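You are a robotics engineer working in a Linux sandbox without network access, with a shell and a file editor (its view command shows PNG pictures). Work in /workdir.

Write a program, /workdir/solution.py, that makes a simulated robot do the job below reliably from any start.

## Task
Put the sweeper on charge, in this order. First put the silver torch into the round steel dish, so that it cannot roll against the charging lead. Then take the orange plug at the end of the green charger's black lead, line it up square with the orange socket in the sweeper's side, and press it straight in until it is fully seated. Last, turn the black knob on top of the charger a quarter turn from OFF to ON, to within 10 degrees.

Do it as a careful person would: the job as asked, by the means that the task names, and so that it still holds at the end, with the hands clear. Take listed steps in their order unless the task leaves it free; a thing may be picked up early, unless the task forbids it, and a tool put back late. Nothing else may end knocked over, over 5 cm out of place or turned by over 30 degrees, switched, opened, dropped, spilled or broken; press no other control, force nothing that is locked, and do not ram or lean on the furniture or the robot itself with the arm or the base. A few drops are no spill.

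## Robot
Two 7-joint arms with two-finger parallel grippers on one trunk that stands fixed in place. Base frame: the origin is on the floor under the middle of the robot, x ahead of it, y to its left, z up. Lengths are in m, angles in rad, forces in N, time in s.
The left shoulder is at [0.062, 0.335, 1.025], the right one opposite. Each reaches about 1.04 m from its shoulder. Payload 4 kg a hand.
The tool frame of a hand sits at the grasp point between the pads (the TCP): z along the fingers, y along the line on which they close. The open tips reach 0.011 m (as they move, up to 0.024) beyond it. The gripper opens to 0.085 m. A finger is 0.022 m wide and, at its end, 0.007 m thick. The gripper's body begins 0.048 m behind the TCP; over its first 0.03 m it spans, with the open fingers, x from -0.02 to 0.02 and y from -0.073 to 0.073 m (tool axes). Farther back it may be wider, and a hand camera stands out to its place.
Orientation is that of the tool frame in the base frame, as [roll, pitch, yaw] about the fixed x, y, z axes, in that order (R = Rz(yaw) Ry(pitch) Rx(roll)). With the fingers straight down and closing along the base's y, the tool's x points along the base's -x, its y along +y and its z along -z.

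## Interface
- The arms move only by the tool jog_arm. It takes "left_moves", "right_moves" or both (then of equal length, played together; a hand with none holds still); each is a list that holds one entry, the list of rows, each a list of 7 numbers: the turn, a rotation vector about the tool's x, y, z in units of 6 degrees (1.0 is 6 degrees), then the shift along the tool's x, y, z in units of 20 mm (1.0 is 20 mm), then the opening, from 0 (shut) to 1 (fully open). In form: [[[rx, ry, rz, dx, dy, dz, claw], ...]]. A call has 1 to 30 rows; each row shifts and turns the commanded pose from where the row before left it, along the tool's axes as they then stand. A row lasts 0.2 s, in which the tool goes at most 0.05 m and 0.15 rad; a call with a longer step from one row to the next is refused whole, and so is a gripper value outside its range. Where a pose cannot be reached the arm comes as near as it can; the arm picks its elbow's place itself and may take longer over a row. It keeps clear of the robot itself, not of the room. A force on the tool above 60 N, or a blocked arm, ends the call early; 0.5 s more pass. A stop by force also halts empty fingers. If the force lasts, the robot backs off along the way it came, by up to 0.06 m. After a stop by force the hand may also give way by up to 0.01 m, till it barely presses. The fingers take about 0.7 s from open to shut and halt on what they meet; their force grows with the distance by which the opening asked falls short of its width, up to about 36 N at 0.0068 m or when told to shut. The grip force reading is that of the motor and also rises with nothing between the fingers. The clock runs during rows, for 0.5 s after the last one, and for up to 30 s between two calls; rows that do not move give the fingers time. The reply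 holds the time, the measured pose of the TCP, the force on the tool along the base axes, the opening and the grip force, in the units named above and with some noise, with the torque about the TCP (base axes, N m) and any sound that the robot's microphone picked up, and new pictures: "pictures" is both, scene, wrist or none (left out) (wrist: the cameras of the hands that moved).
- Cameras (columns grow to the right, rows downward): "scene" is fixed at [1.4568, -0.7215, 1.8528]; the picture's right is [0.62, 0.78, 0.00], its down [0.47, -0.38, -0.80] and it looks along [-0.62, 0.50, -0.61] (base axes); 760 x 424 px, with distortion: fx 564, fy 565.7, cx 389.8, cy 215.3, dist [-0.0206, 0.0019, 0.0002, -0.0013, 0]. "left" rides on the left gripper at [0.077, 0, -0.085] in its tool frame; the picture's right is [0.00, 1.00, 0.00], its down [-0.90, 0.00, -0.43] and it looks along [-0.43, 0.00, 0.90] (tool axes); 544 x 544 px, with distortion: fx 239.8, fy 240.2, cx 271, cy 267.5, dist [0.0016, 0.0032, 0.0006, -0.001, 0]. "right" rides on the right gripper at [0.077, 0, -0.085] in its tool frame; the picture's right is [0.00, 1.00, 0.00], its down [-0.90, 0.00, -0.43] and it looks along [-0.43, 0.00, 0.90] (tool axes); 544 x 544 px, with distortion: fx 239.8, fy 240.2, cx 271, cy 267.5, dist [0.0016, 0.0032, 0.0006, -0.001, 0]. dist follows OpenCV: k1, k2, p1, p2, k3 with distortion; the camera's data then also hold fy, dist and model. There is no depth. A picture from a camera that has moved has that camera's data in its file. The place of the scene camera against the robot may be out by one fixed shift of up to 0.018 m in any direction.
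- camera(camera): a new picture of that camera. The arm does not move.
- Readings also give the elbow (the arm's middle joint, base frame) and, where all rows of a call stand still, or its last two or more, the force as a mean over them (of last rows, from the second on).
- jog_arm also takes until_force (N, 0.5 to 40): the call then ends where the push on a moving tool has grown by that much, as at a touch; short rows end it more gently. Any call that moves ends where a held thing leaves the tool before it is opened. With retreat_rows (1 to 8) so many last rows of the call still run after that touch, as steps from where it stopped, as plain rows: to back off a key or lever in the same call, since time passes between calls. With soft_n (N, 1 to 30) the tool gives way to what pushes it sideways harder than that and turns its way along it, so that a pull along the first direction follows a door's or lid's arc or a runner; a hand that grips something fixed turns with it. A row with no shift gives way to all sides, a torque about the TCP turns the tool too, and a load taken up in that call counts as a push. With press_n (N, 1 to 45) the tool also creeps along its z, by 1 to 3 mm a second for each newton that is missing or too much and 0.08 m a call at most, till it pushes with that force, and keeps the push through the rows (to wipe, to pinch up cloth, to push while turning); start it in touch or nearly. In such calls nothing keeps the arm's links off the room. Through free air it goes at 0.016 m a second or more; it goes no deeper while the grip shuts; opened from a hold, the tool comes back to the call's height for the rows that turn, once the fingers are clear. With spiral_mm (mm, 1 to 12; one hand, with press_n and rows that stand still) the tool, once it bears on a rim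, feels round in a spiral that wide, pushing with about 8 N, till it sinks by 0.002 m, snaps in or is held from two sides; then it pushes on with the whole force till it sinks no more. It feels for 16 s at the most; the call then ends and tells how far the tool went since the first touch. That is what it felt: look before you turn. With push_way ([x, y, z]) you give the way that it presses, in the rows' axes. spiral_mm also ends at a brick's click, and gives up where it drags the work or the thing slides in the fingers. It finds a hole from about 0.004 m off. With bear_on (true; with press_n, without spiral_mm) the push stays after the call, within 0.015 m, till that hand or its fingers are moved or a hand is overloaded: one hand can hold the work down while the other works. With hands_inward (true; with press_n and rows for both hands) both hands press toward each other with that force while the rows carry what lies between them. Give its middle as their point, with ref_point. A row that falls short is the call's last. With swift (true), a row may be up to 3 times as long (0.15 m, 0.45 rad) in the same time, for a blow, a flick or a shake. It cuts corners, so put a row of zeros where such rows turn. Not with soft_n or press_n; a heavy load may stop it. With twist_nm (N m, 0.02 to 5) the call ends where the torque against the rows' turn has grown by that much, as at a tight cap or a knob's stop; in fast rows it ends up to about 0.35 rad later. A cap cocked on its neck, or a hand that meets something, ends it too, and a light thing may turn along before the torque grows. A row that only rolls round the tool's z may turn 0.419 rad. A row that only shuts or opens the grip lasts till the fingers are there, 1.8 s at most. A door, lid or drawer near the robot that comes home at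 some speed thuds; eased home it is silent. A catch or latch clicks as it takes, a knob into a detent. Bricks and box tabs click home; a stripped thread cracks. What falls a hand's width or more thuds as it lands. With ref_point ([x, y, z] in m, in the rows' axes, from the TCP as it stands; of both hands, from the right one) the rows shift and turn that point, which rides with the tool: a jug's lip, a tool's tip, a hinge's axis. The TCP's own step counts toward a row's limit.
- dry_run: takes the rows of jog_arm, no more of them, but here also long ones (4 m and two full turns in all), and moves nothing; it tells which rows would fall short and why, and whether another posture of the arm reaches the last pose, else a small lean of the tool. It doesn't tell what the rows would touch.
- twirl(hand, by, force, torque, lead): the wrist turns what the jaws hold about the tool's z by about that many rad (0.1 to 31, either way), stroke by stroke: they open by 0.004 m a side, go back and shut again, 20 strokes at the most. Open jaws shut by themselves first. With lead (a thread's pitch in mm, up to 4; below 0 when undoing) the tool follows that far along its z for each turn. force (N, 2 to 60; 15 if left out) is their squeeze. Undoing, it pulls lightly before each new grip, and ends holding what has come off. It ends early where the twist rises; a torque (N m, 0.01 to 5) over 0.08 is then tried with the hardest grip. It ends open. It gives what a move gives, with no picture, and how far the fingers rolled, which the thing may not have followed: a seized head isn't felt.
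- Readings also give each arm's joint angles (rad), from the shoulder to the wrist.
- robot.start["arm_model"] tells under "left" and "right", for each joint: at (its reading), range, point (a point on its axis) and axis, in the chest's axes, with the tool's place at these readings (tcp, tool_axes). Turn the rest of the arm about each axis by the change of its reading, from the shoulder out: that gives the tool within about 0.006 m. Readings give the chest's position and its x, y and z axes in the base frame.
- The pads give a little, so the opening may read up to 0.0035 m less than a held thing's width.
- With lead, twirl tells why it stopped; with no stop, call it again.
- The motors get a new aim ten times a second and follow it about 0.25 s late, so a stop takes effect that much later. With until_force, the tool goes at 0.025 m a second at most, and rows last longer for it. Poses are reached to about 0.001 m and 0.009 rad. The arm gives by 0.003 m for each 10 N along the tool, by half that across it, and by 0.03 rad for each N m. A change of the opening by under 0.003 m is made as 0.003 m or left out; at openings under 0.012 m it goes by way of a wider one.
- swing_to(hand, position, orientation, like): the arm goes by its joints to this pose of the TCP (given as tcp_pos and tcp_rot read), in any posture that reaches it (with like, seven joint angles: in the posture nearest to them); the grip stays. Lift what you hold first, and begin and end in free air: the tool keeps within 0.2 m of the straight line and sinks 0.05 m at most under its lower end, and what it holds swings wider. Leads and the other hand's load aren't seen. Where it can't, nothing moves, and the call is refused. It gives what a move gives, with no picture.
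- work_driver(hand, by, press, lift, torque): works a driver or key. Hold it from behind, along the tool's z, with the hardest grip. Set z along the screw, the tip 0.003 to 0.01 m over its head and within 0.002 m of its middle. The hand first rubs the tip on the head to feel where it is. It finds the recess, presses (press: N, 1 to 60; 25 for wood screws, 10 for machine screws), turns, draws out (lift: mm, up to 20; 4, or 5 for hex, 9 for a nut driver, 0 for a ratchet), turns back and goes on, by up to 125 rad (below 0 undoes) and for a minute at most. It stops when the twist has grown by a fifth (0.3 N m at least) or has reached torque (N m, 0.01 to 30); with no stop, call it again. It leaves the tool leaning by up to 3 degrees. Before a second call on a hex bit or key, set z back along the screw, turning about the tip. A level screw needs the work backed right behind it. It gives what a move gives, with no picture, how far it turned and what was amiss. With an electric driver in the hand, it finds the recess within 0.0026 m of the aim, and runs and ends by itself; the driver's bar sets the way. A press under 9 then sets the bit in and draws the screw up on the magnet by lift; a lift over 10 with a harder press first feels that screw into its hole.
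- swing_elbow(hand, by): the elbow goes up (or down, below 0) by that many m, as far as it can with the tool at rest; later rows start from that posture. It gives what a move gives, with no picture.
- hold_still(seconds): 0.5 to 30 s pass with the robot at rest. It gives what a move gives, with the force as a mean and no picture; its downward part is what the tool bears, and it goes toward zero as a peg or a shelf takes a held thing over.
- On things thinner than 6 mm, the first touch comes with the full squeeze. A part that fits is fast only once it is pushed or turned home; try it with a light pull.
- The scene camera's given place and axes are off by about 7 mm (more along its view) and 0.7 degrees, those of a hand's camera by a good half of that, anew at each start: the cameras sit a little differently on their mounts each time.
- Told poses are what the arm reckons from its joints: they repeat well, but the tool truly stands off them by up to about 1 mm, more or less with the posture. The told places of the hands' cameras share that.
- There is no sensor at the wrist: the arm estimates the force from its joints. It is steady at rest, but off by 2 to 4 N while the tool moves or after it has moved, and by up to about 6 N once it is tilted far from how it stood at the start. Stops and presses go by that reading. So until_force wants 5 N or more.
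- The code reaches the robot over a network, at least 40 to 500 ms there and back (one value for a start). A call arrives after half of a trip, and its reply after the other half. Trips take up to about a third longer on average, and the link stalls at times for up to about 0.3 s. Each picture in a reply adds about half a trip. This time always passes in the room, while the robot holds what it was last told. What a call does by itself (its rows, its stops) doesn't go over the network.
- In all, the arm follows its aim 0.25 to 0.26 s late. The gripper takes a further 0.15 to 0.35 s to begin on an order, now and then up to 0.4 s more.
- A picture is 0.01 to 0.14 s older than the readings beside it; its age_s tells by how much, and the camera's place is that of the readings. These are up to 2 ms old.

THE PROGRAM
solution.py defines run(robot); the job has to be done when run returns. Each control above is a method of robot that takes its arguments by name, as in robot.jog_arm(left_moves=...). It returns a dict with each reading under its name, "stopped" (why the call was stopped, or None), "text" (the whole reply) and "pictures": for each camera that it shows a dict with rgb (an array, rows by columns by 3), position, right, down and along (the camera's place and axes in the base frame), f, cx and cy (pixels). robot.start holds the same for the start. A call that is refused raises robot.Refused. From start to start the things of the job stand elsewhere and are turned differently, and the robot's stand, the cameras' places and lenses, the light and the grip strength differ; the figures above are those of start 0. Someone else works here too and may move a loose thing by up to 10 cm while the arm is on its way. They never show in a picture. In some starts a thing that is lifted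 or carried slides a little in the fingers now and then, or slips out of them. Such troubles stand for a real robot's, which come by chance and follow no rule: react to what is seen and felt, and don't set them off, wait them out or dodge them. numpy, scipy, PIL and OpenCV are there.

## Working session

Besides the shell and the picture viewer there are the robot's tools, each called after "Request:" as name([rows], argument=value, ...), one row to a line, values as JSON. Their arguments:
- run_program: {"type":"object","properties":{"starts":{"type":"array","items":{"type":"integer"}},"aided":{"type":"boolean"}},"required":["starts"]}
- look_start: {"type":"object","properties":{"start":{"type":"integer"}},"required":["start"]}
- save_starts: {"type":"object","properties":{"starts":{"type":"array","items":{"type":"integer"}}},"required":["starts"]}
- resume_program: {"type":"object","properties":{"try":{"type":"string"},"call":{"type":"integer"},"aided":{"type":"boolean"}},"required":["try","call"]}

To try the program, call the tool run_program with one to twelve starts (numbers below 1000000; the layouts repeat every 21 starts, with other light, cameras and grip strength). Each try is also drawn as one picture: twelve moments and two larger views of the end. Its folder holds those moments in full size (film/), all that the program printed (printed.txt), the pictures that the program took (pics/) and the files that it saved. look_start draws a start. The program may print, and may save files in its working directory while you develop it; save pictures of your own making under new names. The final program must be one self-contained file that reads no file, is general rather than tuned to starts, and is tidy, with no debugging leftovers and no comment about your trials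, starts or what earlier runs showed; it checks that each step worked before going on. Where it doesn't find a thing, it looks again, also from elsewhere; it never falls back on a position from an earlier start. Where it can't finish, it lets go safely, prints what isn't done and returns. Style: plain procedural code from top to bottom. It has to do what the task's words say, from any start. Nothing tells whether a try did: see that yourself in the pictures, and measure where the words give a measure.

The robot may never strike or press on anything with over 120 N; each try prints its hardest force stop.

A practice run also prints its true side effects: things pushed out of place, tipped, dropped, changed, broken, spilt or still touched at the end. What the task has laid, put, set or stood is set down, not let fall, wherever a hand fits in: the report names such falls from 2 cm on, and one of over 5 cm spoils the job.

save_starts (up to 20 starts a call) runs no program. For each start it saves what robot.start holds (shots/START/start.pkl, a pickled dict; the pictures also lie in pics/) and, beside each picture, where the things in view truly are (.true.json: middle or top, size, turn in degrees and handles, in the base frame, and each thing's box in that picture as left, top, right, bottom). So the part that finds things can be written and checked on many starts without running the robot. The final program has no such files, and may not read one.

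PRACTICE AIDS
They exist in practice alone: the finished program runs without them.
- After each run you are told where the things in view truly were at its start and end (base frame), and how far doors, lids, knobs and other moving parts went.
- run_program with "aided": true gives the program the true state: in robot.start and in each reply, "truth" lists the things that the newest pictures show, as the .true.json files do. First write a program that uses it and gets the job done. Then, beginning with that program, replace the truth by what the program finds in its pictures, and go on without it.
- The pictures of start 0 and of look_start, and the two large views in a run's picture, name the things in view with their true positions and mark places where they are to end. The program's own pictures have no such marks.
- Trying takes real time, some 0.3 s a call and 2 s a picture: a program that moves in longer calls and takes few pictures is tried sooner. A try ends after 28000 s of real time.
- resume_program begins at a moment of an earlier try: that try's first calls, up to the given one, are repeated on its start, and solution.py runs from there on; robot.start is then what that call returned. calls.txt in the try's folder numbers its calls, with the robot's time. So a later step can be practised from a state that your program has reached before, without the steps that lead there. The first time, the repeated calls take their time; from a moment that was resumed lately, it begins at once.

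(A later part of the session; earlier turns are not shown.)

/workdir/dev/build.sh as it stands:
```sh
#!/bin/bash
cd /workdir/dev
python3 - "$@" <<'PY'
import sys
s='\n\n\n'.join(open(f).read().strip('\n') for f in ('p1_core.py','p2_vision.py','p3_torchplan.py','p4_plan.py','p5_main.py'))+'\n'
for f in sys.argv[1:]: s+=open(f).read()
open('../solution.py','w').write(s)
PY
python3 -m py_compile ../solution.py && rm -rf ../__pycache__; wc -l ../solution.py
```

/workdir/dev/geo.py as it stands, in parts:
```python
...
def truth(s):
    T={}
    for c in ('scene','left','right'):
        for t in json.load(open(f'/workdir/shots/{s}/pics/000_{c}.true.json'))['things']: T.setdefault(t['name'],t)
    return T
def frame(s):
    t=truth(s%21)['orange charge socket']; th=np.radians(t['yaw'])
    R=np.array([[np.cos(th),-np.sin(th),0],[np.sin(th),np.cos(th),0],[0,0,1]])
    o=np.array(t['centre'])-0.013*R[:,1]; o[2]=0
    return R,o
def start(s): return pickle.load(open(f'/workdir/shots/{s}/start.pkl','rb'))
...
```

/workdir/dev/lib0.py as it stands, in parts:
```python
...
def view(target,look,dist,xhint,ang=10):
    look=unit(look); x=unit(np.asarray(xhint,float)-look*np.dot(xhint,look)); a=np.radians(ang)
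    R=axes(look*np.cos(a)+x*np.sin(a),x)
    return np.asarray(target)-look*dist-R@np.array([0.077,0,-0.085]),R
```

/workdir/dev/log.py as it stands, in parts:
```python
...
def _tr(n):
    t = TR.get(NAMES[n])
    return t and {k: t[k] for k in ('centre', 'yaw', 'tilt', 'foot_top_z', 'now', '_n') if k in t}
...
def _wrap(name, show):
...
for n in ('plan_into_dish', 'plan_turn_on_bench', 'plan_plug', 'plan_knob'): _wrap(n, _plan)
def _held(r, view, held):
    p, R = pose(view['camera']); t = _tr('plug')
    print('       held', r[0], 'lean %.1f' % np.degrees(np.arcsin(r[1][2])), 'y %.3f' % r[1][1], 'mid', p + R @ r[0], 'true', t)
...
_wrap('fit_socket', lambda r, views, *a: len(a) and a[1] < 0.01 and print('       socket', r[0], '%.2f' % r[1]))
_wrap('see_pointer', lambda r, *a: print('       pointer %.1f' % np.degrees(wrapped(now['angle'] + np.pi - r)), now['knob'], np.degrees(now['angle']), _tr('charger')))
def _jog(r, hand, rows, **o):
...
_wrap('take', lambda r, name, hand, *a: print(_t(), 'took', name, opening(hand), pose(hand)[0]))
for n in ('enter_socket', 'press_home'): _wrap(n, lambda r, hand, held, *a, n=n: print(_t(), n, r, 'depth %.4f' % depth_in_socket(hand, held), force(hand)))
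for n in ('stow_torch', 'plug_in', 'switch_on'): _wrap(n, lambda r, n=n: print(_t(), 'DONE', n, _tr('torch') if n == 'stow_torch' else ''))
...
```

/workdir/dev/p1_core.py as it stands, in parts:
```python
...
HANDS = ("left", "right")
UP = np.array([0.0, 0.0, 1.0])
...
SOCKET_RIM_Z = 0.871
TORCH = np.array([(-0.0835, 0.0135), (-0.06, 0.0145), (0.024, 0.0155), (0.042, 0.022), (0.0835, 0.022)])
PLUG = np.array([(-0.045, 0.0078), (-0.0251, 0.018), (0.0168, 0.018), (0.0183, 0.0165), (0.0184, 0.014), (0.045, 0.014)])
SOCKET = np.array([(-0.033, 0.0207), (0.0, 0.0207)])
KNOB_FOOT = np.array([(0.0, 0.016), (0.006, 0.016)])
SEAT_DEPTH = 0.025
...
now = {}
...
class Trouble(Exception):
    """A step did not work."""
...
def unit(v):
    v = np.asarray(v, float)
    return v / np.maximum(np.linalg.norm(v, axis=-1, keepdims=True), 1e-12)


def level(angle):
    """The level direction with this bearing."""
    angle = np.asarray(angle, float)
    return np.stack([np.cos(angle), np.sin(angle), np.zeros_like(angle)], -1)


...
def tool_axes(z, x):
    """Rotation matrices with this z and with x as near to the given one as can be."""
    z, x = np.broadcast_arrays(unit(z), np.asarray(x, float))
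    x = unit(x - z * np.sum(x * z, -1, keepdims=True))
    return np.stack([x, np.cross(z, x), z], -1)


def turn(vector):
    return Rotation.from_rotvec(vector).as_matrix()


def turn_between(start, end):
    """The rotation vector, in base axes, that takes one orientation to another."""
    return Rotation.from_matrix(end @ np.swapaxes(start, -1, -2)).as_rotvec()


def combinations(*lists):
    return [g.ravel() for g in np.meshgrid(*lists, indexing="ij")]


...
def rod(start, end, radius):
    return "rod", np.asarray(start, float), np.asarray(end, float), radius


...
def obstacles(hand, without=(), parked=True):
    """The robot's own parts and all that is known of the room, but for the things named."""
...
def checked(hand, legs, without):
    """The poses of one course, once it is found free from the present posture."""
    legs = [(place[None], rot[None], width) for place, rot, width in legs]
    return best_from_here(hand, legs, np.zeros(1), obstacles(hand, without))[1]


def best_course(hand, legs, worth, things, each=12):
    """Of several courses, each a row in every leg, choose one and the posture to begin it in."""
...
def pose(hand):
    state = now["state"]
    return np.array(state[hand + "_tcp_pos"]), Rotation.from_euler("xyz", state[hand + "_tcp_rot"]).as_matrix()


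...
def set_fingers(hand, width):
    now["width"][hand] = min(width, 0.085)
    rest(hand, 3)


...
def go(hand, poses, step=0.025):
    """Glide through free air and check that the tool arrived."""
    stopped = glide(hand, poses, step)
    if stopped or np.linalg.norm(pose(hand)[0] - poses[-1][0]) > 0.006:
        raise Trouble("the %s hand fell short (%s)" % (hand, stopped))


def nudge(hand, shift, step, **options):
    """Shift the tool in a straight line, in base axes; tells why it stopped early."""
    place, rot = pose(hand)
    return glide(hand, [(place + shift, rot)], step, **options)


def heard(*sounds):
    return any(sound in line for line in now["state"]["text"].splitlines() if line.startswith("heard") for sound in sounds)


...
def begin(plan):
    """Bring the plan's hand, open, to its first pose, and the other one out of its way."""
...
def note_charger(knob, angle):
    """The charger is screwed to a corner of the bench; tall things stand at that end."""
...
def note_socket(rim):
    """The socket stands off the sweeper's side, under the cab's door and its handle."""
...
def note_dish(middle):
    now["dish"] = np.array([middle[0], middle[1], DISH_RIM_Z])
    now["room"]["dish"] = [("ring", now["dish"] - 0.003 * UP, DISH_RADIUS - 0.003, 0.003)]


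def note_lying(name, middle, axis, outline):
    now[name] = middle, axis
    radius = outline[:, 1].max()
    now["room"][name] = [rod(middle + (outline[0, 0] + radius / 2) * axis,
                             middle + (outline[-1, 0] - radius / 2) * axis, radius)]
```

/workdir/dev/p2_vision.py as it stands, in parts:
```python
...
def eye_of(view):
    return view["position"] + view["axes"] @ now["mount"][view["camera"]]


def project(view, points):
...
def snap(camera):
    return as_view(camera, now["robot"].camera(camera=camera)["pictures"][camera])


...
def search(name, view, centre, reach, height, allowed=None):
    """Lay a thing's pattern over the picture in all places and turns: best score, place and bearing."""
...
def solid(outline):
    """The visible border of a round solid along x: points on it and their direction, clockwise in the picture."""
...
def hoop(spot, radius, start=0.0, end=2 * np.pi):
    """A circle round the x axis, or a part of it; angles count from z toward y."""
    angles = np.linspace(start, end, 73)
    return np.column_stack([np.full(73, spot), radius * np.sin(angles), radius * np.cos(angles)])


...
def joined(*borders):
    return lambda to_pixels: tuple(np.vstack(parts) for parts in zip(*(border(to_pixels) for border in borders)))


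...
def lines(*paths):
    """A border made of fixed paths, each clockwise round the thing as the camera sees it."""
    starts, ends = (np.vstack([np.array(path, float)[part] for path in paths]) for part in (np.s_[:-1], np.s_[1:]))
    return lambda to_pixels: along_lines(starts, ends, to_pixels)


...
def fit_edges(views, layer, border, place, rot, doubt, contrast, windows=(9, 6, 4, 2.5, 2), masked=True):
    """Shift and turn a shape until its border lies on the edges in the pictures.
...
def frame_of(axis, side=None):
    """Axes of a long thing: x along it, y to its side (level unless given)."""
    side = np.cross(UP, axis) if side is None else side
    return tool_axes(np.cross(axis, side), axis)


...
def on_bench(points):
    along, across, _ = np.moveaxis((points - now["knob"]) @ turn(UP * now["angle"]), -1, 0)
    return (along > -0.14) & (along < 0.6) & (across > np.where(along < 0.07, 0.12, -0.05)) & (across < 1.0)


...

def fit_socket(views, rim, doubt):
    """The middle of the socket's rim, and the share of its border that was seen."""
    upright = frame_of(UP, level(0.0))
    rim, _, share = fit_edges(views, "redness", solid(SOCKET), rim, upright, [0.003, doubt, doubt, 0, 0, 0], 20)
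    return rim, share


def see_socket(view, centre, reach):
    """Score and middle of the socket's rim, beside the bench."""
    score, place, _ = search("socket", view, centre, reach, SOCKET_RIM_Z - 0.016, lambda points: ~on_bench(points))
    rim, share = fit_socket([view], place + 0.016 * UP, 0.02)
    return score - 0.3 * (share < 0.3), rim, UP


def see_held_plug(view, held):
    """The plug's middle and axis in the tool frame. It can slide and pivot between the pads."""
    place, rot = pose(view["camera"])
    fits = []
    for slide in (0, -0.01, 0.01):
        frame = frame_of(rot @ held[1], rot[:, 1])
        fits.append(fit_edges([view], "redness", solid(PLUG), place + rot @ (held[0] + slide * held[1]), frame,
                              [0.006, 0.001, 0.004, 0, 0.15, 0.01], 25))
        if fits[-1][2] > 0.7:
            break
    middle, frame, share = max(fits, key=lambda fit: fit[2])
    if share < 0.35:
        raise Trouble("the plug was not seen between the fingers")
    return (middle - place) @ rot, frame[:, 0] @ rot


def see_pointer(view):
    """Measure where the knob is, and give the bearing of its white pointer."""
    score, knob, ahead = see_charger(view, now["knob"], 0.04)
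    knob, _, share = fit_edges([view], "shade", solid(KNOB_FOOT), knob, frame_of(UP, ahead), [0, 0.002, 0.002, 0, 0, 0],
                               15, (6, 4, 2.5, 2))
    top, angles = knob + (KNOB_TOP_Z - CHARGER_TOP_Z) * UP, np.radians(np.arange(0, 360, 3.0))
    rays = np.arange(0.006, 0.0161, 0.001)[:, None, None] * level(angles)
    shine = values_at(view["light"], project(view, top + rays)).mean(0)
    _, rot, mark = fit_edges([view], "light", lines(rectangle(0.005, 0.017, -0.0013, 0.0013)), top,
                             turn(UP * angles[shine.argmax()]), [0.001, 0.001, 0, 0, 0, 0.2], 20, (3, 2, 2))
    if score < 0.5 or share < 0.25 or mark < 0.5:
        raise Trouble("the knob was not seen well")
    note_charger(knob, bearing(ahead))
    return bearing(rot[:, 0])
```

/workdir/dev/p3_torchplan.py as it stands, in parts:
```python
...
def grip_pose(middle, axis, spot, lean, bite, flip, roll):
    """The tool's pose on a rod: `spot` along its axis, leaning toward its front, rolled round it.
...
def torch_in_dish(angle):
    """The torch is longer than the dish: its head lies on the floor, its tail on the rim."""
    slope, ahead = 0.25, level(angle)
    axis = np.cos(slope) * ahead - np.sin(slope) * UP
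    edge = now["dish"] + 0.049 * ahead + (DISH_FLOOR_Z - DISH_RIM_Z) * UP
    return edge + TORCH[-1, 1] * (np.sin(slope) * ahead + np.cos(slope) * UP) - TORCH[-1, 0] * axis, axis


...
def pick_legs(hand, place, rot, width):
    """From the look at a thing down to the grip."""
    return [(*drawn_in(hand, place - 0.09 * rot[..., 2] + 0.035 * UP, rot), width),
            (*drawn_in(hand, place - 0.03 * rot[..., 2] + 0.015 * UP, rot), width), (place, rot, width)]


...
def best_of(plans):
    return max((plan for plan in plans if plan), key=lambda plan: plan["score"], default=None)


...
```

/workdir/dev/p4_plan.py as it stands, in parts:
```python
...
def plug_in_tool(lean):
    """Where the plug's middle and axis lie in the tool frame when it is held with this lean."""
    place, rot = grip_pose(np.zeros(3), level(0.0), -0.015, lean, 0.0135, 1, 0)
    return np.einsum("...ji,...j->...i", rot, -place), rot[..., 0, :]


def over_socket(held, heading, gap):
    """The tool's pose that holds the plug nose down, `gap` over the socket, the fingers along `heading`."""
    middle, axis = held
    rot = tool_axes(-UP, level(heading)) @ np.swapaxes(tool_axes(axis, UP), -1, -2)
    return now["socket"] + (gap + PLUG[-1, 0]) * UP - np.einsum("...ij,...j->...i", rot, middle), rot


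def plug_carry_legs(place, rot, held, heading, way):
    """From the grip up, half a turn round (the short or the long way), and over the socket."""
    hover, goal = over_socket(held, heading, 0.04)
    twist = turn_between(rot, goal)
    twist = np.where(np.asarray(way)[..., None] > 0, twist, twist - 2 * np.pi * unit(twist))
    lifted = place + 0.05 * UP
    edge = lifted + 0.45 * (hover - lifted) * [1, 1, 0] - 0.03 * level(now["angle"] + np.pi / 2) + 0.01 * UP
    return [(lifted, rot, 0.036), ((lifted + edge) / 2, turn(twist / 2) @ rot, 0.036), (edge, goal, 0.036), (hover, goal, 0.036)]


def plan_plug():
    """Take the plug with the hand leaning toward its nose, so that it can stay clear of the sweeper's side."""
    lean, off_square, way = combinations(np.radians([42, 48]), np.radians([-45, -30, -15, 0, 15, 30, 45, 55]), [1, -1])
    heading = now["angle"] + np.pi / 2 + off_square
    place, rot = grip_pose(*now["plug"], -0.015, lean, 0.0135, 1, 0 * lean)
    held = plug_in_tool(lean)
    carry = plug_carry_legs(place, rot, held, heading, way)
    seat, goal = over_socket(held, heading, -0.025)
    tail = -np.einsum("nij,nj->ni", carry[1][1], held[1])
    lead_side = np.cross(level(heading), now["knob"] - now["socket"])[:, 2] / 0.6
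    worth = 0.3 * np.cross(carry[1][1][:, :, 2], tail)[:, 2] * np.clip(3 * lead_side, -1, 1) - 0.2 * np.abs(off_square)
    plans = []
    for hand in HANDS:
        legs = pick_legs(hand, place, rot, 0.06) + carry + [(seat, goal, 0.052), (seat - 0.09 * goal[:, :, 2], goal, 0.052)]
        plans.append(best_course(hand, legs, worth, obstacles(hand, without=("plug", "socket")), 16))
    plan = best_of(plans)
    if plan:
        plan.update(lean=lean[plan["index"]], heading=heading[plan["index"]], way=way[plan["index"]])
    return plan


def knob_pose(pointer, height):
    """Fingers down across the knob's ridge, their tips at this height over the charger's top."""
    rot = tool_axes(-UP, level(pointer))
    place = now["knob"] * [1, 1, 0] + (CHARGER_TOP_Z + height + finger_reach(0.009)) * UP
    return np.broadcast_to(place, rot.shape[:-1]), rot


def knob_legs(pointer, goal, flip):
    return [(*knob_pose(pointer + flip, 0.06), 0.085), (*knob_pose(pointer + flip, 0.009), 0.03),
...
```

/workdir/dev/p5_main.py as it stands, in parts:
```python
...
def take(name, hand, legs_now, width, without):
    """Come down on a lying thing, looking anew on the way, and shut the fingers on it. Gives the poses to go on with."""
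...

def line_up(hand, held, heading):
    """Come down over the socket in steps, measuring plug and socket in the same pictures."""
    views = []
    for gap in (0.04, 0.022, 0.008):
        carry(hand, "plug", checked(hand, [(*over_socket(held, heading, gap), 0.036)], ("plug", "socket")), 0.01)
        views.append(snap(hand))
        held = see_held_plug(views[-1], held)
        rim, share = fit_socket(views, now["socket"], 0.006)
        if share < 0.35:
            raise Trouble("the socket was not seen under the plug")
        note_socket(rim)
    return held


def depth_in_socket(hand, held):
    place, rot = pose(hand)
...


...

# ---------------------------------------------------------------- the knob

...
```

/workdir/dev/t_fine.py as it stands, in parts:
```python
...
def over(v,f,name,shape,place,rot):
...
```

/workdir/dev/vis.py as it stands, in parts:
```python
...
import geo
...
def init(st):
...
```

View /tmp/o.png

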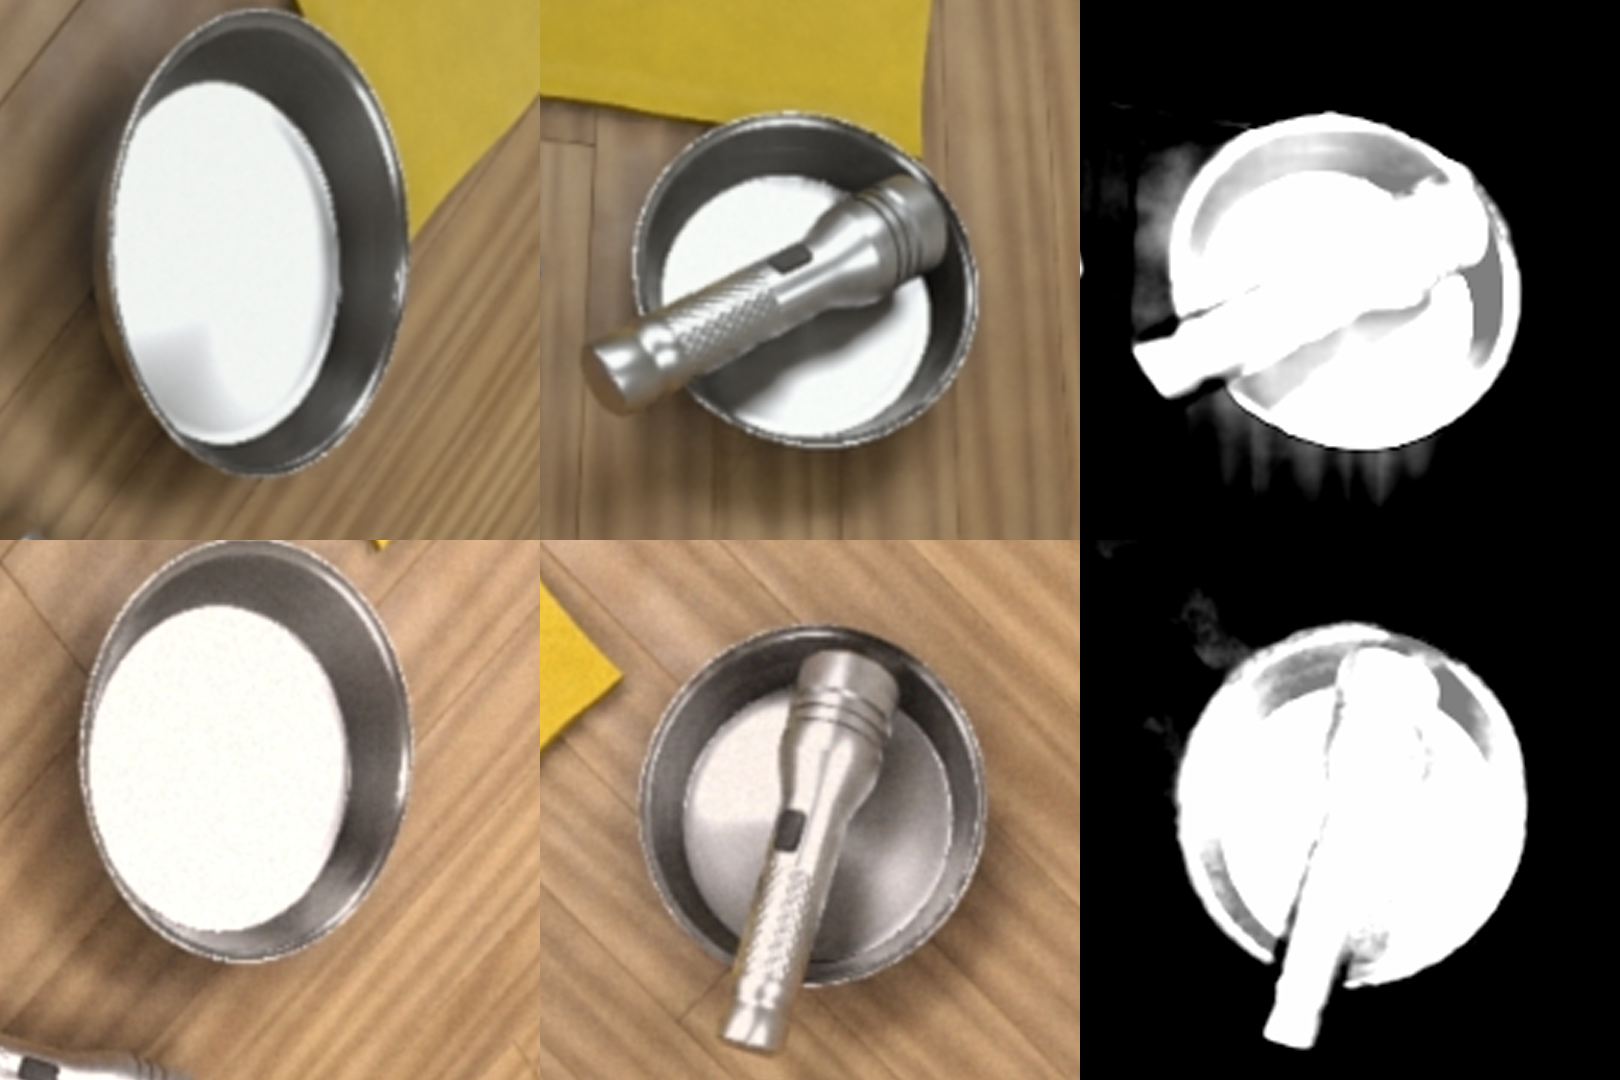

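```bash
cd /workdir; cat dev/t_torchplan.py | head -30; cat > dev/t_plugplan.py <<'EOF'
exec(open('/workdir/dev/vis.py').read())
for f in ('p3_torchplan','p4_plan'): exec(open(f'/workdir/dev/{f}.py').read())
def setup(s):
    st=geo.start(s); init(st); T=geo.truth(s); R,o=geo.frame(s); ang=np.arctan2(R[1,0],R[0,0])
    k=np.array(T['charger switch']['centre']); k[2]=1.0; note_charger(k,ang); note_socket(o+0.871*UP); note_dish(T['steel parts dish']['centre'])
    note_lying('plug',np.array(T['orange charge plug']['centre']),R[:,1],PLUG)
    note_lying('torch',*torch_in_dish(0.0),TORCH)
    return T
if __name__=='__main__' and len(sys.argv)>1 and sys.argv[1]=='table':
  for s in map(int,sys.argv[2:]):
    setup(s); print('start',s,'angle',np.degrees(now['angle']).round(),'socket',now['socket'],'shoulder',now['arms']['left']['point'][1])
    for lean in np.radians([36,42,48,54]):
      for way in (1,-1):
        row=[]
        for off in (-65,-55,-45,-30,-15,0,15,30,45,55,65):
            heading=np.array([now['angle']+np.pi/2+np.radians(off)]); ln=np.array([lean])
            place,rot=grip_pose(*now['plug'],-0.015,ln,0.0135,1,0*ln); held=plug_in_tool(ln)
            carry=plug_carry_legs(place,rot,held,heading,np.array([way])); seat,goal=over_socket(held,heading,-0.025)
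            best='  . '
            for hand in HANDS:
                legs=pick_legs(hand,place,rot,0.06)+carry+[(seat,goal,0.052),(seat-0.09*goal[:,:,2],goal,0.052)]
                p=best_course(hand,legs,np.zeros(1),obstacles(hand,without=('plug','socket')),24)
                if p: best='%s%.1f'%(hand[0],p['ease'])
            row.append(best)
        print('   lean %.0f'%np.degrees(lean),'ccw(right)' if way>0 else 'cw(left)  ',' '.join(row))
EOF
python3 - <<'EOF'
s=open('/workdir/dev/p4_plan.py').read()
s=s.replace('''    """From the grip up, half a turn round (the short or the long way), and over the socket."""''','''    """From the grip up, half a turn round (anticlockwise from above for way 1), and over the socket."""''')
s=s.replace("np.where(np.asarray(way)[..., None] > 0, twist,","np.where(np.asarray(way)[..., None] * twist[..., 2:] > 0, twist,")
open('/workdir/dev/p4_plan.py','w').write(s)
EOF
python3 dev/t_plugplan.py table 2 6 10 18 > /tmp/t1 & python3 dev/t_plugplan.py table 0 1 3 4; wait; cat /tmp/t1
```

```text
import sys,time,geo,numpy as np
np.set_printoptions(precision=2,suppress=True,linewidth=170)
exec(open('p1_core.py').read()+open('p3_torchplan.py').read())
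def init(s):
    st=geo.start(s); T=geo.truth(s); W,o=geo.frame(s)
    now.clear(); now.update(state=dict(st),room={},arms={h:read_arm(st['arm_model'][h],np.array(st['chest position'])) for h in HANDS},width={h:.085 for h in HANDS})
    note_charger(np.array(T['charger switch']['centre']),np.arctan2(W[1,0],W[0,0])); note_socket(o+UP*0.868); note_dish(T['steel parts dish']['centre'])
    note_lying('plug',np.array(T['orange charge plug']['centre']),W[:,1],PLUG)
    return T,W,o
def show(p): return None if p is None else f"{p['hand']} ease {p['ease']:.2f} sc {p['score']:.2f} grip {p['grip']*[1000,57.3,1000,1]} skew {p['skew']} roll {p['roll']},{p['lay_roll']} goalyaw {np.degrees(bearing(p['goal'][1])):.0f}"
if __name__=='__main__':
  for s in map(int,sys.argv[1:]):
    T,W,o=init(s); t=T['torch']
    def bare(P):
        L=(P-o)@W; return ~((L[...,0]<0.5)&(L[...,1]<-0.25))&(L[...,0]>0.42)
    torch=torch_on_bench(*t['centre'][:2],np.radians(t['yaw'])); t0=time.time()
    print(s,'yaw',t['yaw'])
    for k in range(4):
        p=plan_into_dish(torch); print('   dish',show(p),round(time.time()-t0,1))
        if p and (p['score']>-0.6 or k): break
        p=plan_turn_on_bench(torch,bare); print('   turn',show(p),p and p['goal'][0],round(time.time()-t0,1))
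        if not p: break
        torch=p['goal']
start 0 angle -45.0 socket [0.5938 0.3608 0.871 ] shoulder [0.0623 0.3349 1.0247]
   lean 36 ccw(right)   .    .    .    .  l0.6 l0.7 r0.6 r0.6 r0.6 r0.1   . 
   lean 36 cw(left)     .    .    .    .  l0.6 l0.7 r0.0 r0.6 r0.6 r0.2   . 
   lean 42 ccw(right)   .    .    .  l0.2 l0.7 l0.7 r0.1 r0.2 r0.6   .    . 
   lean 42 cw(left)     .    .    .  l0.3 l0.6 l0.6 l0.6 r0.6 r0.7   .    . 
   lean 48 ccw(right)   .    .    .  l0.1 l0.6 l0.6 l0.7 r0.4 r0.0   .    . 
   lean 48 cw(left)     .    .    .  l0.1 l0.6 l0.6 l0.6 r0.6 r0.1   .    . 
   lean 54 ccw(right)   .    .    .    .  l0.5 l0.6 l0.4 r0.4   .    .    . 
   lean 54 cw(left)     .    .    .    .  l0.5 l0.5 l0.5 r0.2 l0.2   .    . 
start 1 angle -45.0 socket [0.5588 0.4668 0.871 ] shoulder [0.0625 0.3349 1.0246]
   lean 36 ccw(right)   .    .    .    .    .  l0.5 r0.3 r0.6 l0.5 l0.5   . 
   lean 36 cw(left)     .    .    .    .    .  l0.6 l0.7 r0.6 l0.7 l0.5   . 
   lean 42 ccw(right)   .    .    .  l0.1 l0.3 l0.7 l0.7 l0.6 l0.6 l0.6   . 
   lean 42 cw(left)     .    .    .  l0.1 l0.3 l0.6 l0.6 r0.6 l0.6 l0.6 l0.2
   lean 48 ccw(right)   .    .    .  l0.1 l0.4 l0.4 l0.4 l0.4 l0.4 l0.4   . 
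   lean 48 cw(left)     .    .    .  l0.1 l0.4 l0.4 l0.4 l0.4 l0.4 l0.4 l0.1
   lean 54 ccw(right)   .    .    .    .  l0.1 l0.1 l0.1 l0.1 l0.1 l0.1   . 
   lean 54 cw(left)     .    .    .    .  l0.1 l0.1 l0.1 l0.1 l0.1 l0.1   . 
start 3 angle -45.0 socket [0.5588 0.3958 0.871 ] shoulder [0.0623 0.3348 1.025 ]
   lean 36 ccw(right)   .    .    .    .    .  l0.7 r0.1 r0.5 r0.6 r0.5   . 
   lean 36 cw(left)     .    .    .    .  l0.1 l0.6 l0.7 r0.6 r0.7 r0.5   . 
   lean 42 ccw(right)   .    .    .  l0.0 l0.3 l0.3 l0.3 r0.3 r0.6   .    . 
   lean 42 cw(left)     .    .    .  l0.0 l0.3 l0.3 l0.3 r0.6 r0.7   .    . 
   lean 48 ccw(right)   .    .    .    .    .    .    .    .  r0.3   .    . 
   lean 48 cw(left)     .    .    .    .    .    .    .  r0.2 r0.3   .    . 
   lean 54 ccw(right)   .    .    .    .    .    .    .    .    .    .    . 
   lean 54 cw(left)     .    .    .    .    .    .    .    .    .    .    . 
start 4 angle -45.0 socket [0.5588 0.3958 0.871 ] shoulder [0.0626 0.3348 1.0248]
   lean 36 ccw(right)   .    .    .    .  l0.1 l0.7 l0.7 r0.5 r0.6 r0.5   . 
   lean 36 cw(left)     .    .    .    .  l0.1 l0.7 l0.7 r0.6 r0.7 r0.5   . 
   lean 42 ccw(right)   .    .    .    .  l0.4 l0.4 l0.4 r0.0 r0.6   .    . 
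   lean 42 cw(left)     .    .    .  l0.0 l0.4 l0.4 l0.4 r0.6 r0.7   .    . 
   lean 48 ccw(right)   .    .    .    .    .    .    .    .  r0.4   .    . 
   lean 48 cw(left)     .    .    .    .    .    .    .  r0.4 r0.3   .    . 
   lean 54 ccw(right)   .    .    .    .    .    .    .  r0.1   .    .    . 
   lean 54 cw(left)     .    .    .    .    .    .    .    .    .    .    . 
start 2 angle 0.0 socket [0.065 0.675 0.871] shoulder [0.0548 0.3316 1.0248]
   lean 36 ccw(right)   .    .    .    .    .    .    .    .  l0.0 l0.5 l0.1
   lean 36 cw(left)     .    .    .    .    .    .    .    .  l0.1 l0.5 l0.1
   lean 42 ccw(right)   .    .    .    .    .    .    .    .  l0.0   .  l0.2
   lean 42 cw(left)     .    .    .    .    .    .    .    .  l0.2 l0.6 l0.2
   lean 48 ccw(right)   .    .    .    .    .    .    .    .  l0.2 l0.5 l0.1
   lean 48 cw(left)     .    .    .    .    .    .    .    .  l0.2 l0.5 l0.1
   lean 54 ccw(right)   .    .    .    .    .    .    .    .  l0.3 l0.4   . 
   lean 54 cw(left)     .    .    .    .    .    .    .    .  l0.5 l0.4 l0.0
start 6 angle 0.0 socket [0.115 0.725 0.871] shoulder [0.0548 0.3317 1.0247]
   lean 36 ccw(right)   .    .    .    .    .    .    .  l0.0 l0.7 l0.5 l0.1
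   lean 36 cw(left)     .    .    .    .    .    .    .  l0.1 l0.7 l0.5 l0.1
   lean 42 ccw(right)   .    .    .    .    .    .    .  l0.2 l0.7 l0.6 l0.2
   lean 42 cw(left)     .    .    .    .    .    .    .  l0.3 l0.7 l0.6 l0.2
   lean 48 ccw(right)   .    .    .    .    .    .    .  l0.3 l0.7 l0.5 l0.1
   lean 48 cw(left)     .    .    .    .    .    .    .  l0.4 l0.7 l0.5 l0.1
   lean 54 ccw(right)   .    .    .    .    .    .  l0.1 l0.6 l0.7 l0.4   . 
   lean 54 cw(left)     .    .    .    .  l0.0 l0.0 l0.3 l0.6 l0.7 l0.4 l0.0
start 10 angle 0.0 socket [0.115 0.625 0.871] shoulder [0.0552 0.3325 1.0248]
   lean 36 ccw(right)   .    .    .    .    .    .    .    .  l0.1 l0.5 l0.1
   lean 36 cw(left)     .    .    .    .    .    .    .    .  l0.3 l0.5 l0.1
   lean 42 ccw(right)   .    .    .    .    .    .    .    .  l0.2 l0.6 l0.2
   lean 42 cw(left)     .    .    .    .    .    .    .    .  l0.3 l0.6 l0.2
   lean 48 ccw(right)   .    .    .    .    .    .    .    .  l0.2 l0.5 l0.1
   lean 48 cw(left)     .    .    .    .    .    .    .    .  l0.3 l0.5 l0.1
   lean 54 ccw(right)   .    .    .    .    .    .    .    .  l0.2 l0.4   . 
   lean 54 cw(left)     .    .    .    .    .    .    .    .  l0.3 l0.4 l0.0
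start 18 angle 0.0 socket [0.165 0.675 0.871] shoulder [0.0552 0.3326 1.0247]
   lean 36 ccw(right)   .    .    .    .    .    .    .  l0.2 l0.7 l0.5 l0.1
   lean 36 cw(left)     .    .    .    .    .    .    .  l0.3 l0.7 l0.5 l0.1
   lean 42 ccw(right)   .    .    .    .    .    .    .  l0.3 l0.7 l0.6 l0.2
   lean 42 cw(left)     .    .    .    .    .    .    .  l0.3 l0.7 l0.6 l0.2
   lean 48 ccw(right)   .    .    .    .    .    .    .  l0.3 l0.7 l0.5 l0.1
   lean 48 cw(left)     .    .    .    .    .    .    .  l0.5 l0.7 l0.5 l0.1
   lean 54 ccw(right)   .    .    .    .    .    .  l0.1 l0.5   .  l0.4   . 
   lean 54 cw(left)     .    .    .    .    .    .  l0.1 l0.6 l0.7 l0.4 l0.0
```

```bash
cd /workdir; python3 - <<'EOF'
s=open('dev/p1_core.py').read()
s=s.replace("SOCKET = np.array([(-0.033, 0.0207), (0.0, 0.0207)])\n","SOCKET = np.array([(-0.0313, 0.021), (-0.0029, 0.021), (0.0, 0.0183)])\nBORE = (-0.0018, 0.0161)\n")
open('dev/p1_core.py','w').write(s)

s=open('dev/p2_vision.py').read()
old=s[s.index('def fit_socket('):s.index('def see_pointer')]
new='''def see_socket(view, centre, reach):
    """Score and middle of the socket's rim, beside the bench."""
    score, place, _ = search("socket", view, centre, reach, SOCKET_RIM_Z - 0.016, lambda points: ~on_bench(points))
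    rim, _, share = fit_edges([view], "redness", solid(SOCKET), place + 0.016 * UP, frame_of(UP, level(0.0)),
                              [0.003, 0.02, 0.02, 0, 0, 0], 20)
    return score - 0.3 * (share < 0.3), rim, UP


def measure_socket(views):
    """The middle of the socket's rim from close by, and the share of its edges that was seen."""
    rot = tool_axes((now["socket"] - eye_of(views[-1])) * [1, 1, 0], UP)
    mouth = lines(hoop(*SOCKET[-1], 0.75 * np.pi, 1.25 * np.pi), hoop(*BORE, -0.6 * np.pi, 0.6 * np.pi))
    doubt = [0.004, 0.008, 0.008, 0, 0, 0]
    rim, _, _ = fit_edges(views, "redness", solid(SOCKET), now["socket"], rot, doubt, 20, (14, 9, 6, 4))
    rim, _, share = fit_edges(views, "colours", joined(solid(SOCKET), mouth), rim, rot, doubt, 20, (3, 2.5, 2, 2))
    return rim, share


def cover(view, outline, middle, rot):
    """Mark a round solid as standing in the way in a picture."""
    points = np.vstack([hoop(1.02 * spot, radius + 0.001) for spot, radius in outline])
    cv2.fillConvexPoly(view["clear"], cv2.convexHull(project(view, middle + points @ rot.T).astype(np.int32)), 0)


def see_held_plug(view, held):
    """The plug's middle and axis in the tool frame. It can slide and pivot between the pads."""
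    place, rot = pose(view["camera"])
    doubt, best = [0.008, 0.002, 0.005, 0, 0.25, 0.02], (None, None, 0)
    for slide, pivot in zip(*combinations([0, -0.01, 0.01, -0.02, 0.02], [0, 0.3, -0.3])):
        swing = rot @ turn([0, pivot, 0])
        guess = place + swing @ (held[0] + slide * held[1]), frame_of(swing @ held[1], rot[:, 1])
        middle, frame, _ = fit_edges([view], "redness", solid(PLUG), *guess, doubt, 25, (9, 6, 4, 3))
        fit = fit_edges([view], "colours", solid(PLUG), middle, frame, doubt, 25, (2.5, 2, 2))
        best = max(best, fit, key=lambda fit: fit[2])
        if best[2] > 0.75:
            break
    middle, frame, share = best
    if share < 0.5:
        raise Trouble("the plug was not seen between the fingers")
    cover(view, PLUG, middle, frame)
    return (middle - place) @ rot, frame[:, 0] @ rot


'''
s=s.replace(old,new)
open('dev/p2_vision.py','w').write(s)

s=open('dev/p4_plan.py').read()
old=s[s.index('def plug_carry_legs('):s.index('def knob_pose')]
new='''def plug_carry_legs(place, rot, held, heading, way):
    """From the grip up, round about an axis that points along `way`, and over the socket."""
    hover, goal = over_socket(held, heading, 0.04)
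    twist = turn_between(rot, goal)
    twist = np.where(np.sum(way * twist, -1, keepdims=True) > 0, twist, twist - 2 * np.pi * unit(twist))
    lifted = place + 0.05 * UP
    edge = lifted + 0.45 * (hover - lifted) * [1, 1, 0] - 0.03 * level(now["angle"] + np.pi / 2) + 0.01 * UP
    return [(lifted, rot, 0.036), ((lifted + edge) / 2, turn(twist / 2) @ rot, 0.036), (edge, goal, 0.036), (hover, goal, 0.036)]


def plan_plug():
    """Take the plug with the hand leaning toward its nose, so that it can stay clear of the sweeper's side.

    The hand then has to turn over. It does so in the direction that keeps the lead on the charger's side.
    """
    lean, off_square, sense = combinations(np.radians([36, 42, 48]), np.radians([-30, -15, 0, 15, 30, 45, 55]), [1, -1])
    heading = now["angle"] + np.pi / 2 + off_square
    place, rot = grip_pose(*now["plug"], -0.015, lean, 0.0135, 1, 0 * lean)
    held = plug_in_tool(lean)
    seat, goal = over_socket(held, heading, -SEAT_DEPTH)
    short = turn_between(rot, goal)
    way = sense[:, None] * unit(short)
    carry = plug_carry_legs(place, rot, held, heading, way)
    tail = -np.einsum("nij,nj->ni", carry[1][1], held[1])
    lead_side = np.cross(level(heading), unit(now["knob"] - now["socket"]))[:, 2]
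    worth = np.cross(carry[1][1][:, :, 2], tail)[:, 2] * np.clip(3 * lead_side, -1, 1) - 0.5 * np.abs(off_square)
    worth -= (sense < 0) * (np.pi - np.linalg.norm(short, axis=1)) + 0.5 * np.abs(lean - np.radians(42))
    if now.get("force_way"): worth += 5 * np.sign(way[:, 2]) * now["force_way"]
    plans = []
    for hand in HANDS:
        legs = pick_legs(hand, place, rot, 0.06) + carry + [(seat, goal, 0.052), (seat - 0.09 * goal[:, :, 2], goal, 0.052)]
        plans.append(best_course(hand, legs, worth, obstacles(hand, without=("plug", "socket")), 16))
    plan = best_of(plans)
    if plan:
        plan.update(lean=lean[plan["index"]], heading=heading[plan["index"]], way=way[plan["index"]])
    return plan


'''
s=s.replace(old,new)
open('dev/p4_plan.py','w').write(s)

s=open('dev/p5_main.py').read()
old=s[s.index('def line_up('):s.index('# ---------------------------------------------------------------- the knob')]
new='''def nose_offset(hand, held):
    """Where the tip of the plug's nose is, counted from the middle of the socket's rim."""
    place, rot = pose(hand)
    return place + rot @ (held[0] + PLUG[-1, 0] * held[1]) - now["socket"]


def line_up(hand, held, heading, gaps):
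    """Come down over the socket in steps, measuring plug and socket in the same pictures."""
    views = []
    for gap in gaps:
        carry(hand, "plug", checked(hand, [(*over_socket(held, heading, gap), 0.036)], ("plug", "socket")), 0.01)
        views.append(snap(hand))
        held = see_held_plug(views[-1], held)
        rim, share = measure_socket(views)
        if share < 0.5:
            raise Trouble("the socket was not seen under the plug")
        note_socket(rim)
    return held


def enter_socket(hand, held, heading, aim):
    """Set the nose just over a place beside the socket's middle and lower it gently; tells whether it went in."""
    place, rot = over_socket(held, heading, 0.003)
    carry(hand, "plug", [(place + aim, rot)], 0.004)
    for _ in range(3):
        miss = (nose_offset(hand, held) - aim) * [1, 1, 0]
        if np.linalg.norm(miss) > 0.0005:
            nudge(hand, -miss, 0.002)
    nudge(hand, -0.013 * UP, 0.001, until_force=5)
    return nose_offset(hand, held)[2] < -0.005


def find_bore(hand, held, heading):
    """Bring the nose into the socket. Where it meets the rim, lift it, look again and try a little to one side."""
    held = line_up(hand, held, heading, (0.04, 0.025, 0.01))
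    ahead, aside = level(heading), level(heading + np.pi / 2)
    for k, (far, side) in enumerate([(0, 0), (2, 0), (-2, 0), (4, 0), (-4, 0), (1, 1.5), (-1, -1.5), (1, -1.5), (-1, 1.5)]):
        if enter_socket(hand, held, heading, 0.001 * (far * ahead + side * aside)):
            return held
        if k == 0 and nose_offset(hand, held)[2] > -0.001:
            ahead = -ahead
        nudge(hand, 0.006 * UP, 0.003)
        held = line_up(hand, held, heading, (0.012,))
    raise Trouble("the plug did not go into the socket")


def press_home(hand, held):
    """Press the plug straight down till it snaps in."""
    for push in (20, 32):
        stroke = SEAT_DEPTH + nose_offset(hand, held)[2] + 0.0008 * push
        nudge(hand, -stroke * UP, 0.0015, until_force=push)
        if heard("snap", "click"):
            return
    raise Trouble("the plug did not snap in")


def plug_in():
    for _ in range(5):
        plan = plan_plug()
        if not plan:
            raise Trouble("no hand can take the plug")
        hand = begin(plan)
        lean, heading = plan["lean"], plan["heading"]

        def legs_now():
            place, rot = grip_pose(*now["plug"], -0.015, lean, 0.0135, 1, 0)
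            return pick_legs(hand, place, rot, 0.06) + plug_carry_legs(place, rot, plug_in_tool(lean), heading, plan["way"])

        poses = take("plug", hand, legs_now, 0.06, ("plug", "socket"))
        held = plug_in_tool(lean)
        for stop in poses[:3]:
            carry(hand, "plug", [stop], 0.015)
            held = see_held_plug(snap(hand), held)
        held = find_bore(hand, held, heading)
        press_home(hand, held)
        snap(hand)
        set_fingers(hand, 0.052)
        place, rot = pose(hand)
        go(hand, [(place - 0.09 * rot[:, 2], rot)], 0.015)
        snap(hand)
        now["room"]["plug"] = [rod(now["socket"], now["socket"] + 0.1 * UP, 0.02)]
        return


'''
s=s.replace(old,new)
open('dev/p5_main.py','w').write(s)

s=open('dev/log.py').read()
old=s[s.index("def _held("):s.index("_wrap('see_pointer'")]
new='''def _true_nose():
    t = _tr('plug'); k = _tr('socket')
    if not t or not k: return None
    y, a = np.radians(t['yaw']), np.radians(t['tilt'])
    return np.array(t['centre']), t['tilt'], t['yaw']
def _held(r, view, held):
    p, R = pose(view['camera']); t = _tr('plug')
    print('       held', r[0], 'lean %.1f' % np.degrees(np.arcsin(r[1][2])), 'y %.3f' % r[1][1], 'tilt %.1f' % np.degrees(np.arccos(-(R @ r[1])[2])), t and ('true tilt', t['tilt'], 'err', np.round(1000 * (p + R @ r[0] - t['centre']), 1)))
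_wrap('see_held_plug', _held)
def _sock(r, views):
    t = _tr('socket'); e = ''
    if t:
        c = np.array(t['centre']) - 0.013 * level(np.radians(t['yaw'] + 90)); c[2] = 0.871; e = np.round(1000 * (r[0] - c), 1)
    print('       socket', r[0], '%.2f' % r[1], 'err', e)
_wrap('measure_socket', _sock)
'''
s=s.replace(old,new)
s=s.replace("'depth %.4f' % depth_in_socket(hand, held)","'nose', np.round(1000 * nose_offset(hand, held), 1)")
open('dev/log.py','w').write(s)
EOF
dev/build.sh log.py; python3 dev/t_fine.py 2>&1 | tail -30
```

```text
1512 ../solution.py
{'scene': array([0., 0., 0.]), 'left': array([-0.0037, -0.0029,  0.0025]), 'right': array([0., 0., 0.])} {'left': np.float32(0.8436609)}
torch 0.9607593226259483 [ 0.0022  0.0015 -0.003 ] -174.91074530782024 -176.0 0.2322690486907959
dish 0.21295977592468263 [ 0.028 -0.004  0.   ] [0. 0. 1.]
{'scene': array([0., 0., 0.]), 'left': array([-0.0037, -0.0028,  0.0027]), 'right': array([0., 0., 0.])} {'left': np.float32(0.93417084)}
dish 1.008671272546053 [-0.0015 -0.0004  0.    ] [0. 0. 1.]
{'scene': array([0., 0., 0.]), 'left': array([-0.0037, -0.0028,  0.0027]), 'right': array([0., 0., 0.])} {'left': np.float32(0.93417084)}
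dish 1.0252435691654682 [-0.002  -0.0014 -0.    ] [0. 0. 1.]
{'scene': array([0., 0., 0.]), 'left': array([ 0.0016, -0.0002, -0.0026]), 'right': array([0., 0., 0.])} {'left': np.float32(0.8888889)}
torch 0.9455339682871472 [ 0.0028 -0.0004 -0.003 ] -55.36993235771457 -56.0
dish 0.7819316387176514 [ 0.0005  0.0009 -0.    ] [0. 0. 1.]
{'scene': array([0., 0., 0.]), 'left': array([ 0.0016, -0.0002, -0.0028]), 'right': array([0., 0., 0.])} {'left': np.float32(0.9027778)}
plug 1.0276535749435425 [-0.0003  0.0011  0.    ] 46.163700132999544 [0.6926 0.7213 0.0004]
socket 0.9054567813873291 [-0.0002  0.0021  0.8711] [0. 0. 1.]
{'scene': array([0., 0., 0.]), 'left': array([ 0.0016, -0.0002, -0.0028]), 'right': array([-0.0009,  0.0004,  0.0063])} {'left': np.float32(0.9027778), 'right': np.float32(1.0)}
charger (np.float64(0.9063438177108765), array([ 0.4662, -0.2464,  1.    ]), array([ 0.7067, -0.7075, -0.    ])) [ 0.467 -0.247  1.   ]
Traceback (most recent call last):
  File "/workdir/dev/t_fine.py", line 33, in <module>
    print('charger',see_charger(v,k,.04),k); print(np.degrees(see_knob(v)),now['knob']-k,np.degrees(now['angle'])); ims.append(over(v,P+f,'k',lines(circle(.0168)),now['knob']+.003*UP,np.eye(3)))
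                                                              ^^^^^^^^
NameError: name 'see_knob' is not defined
```

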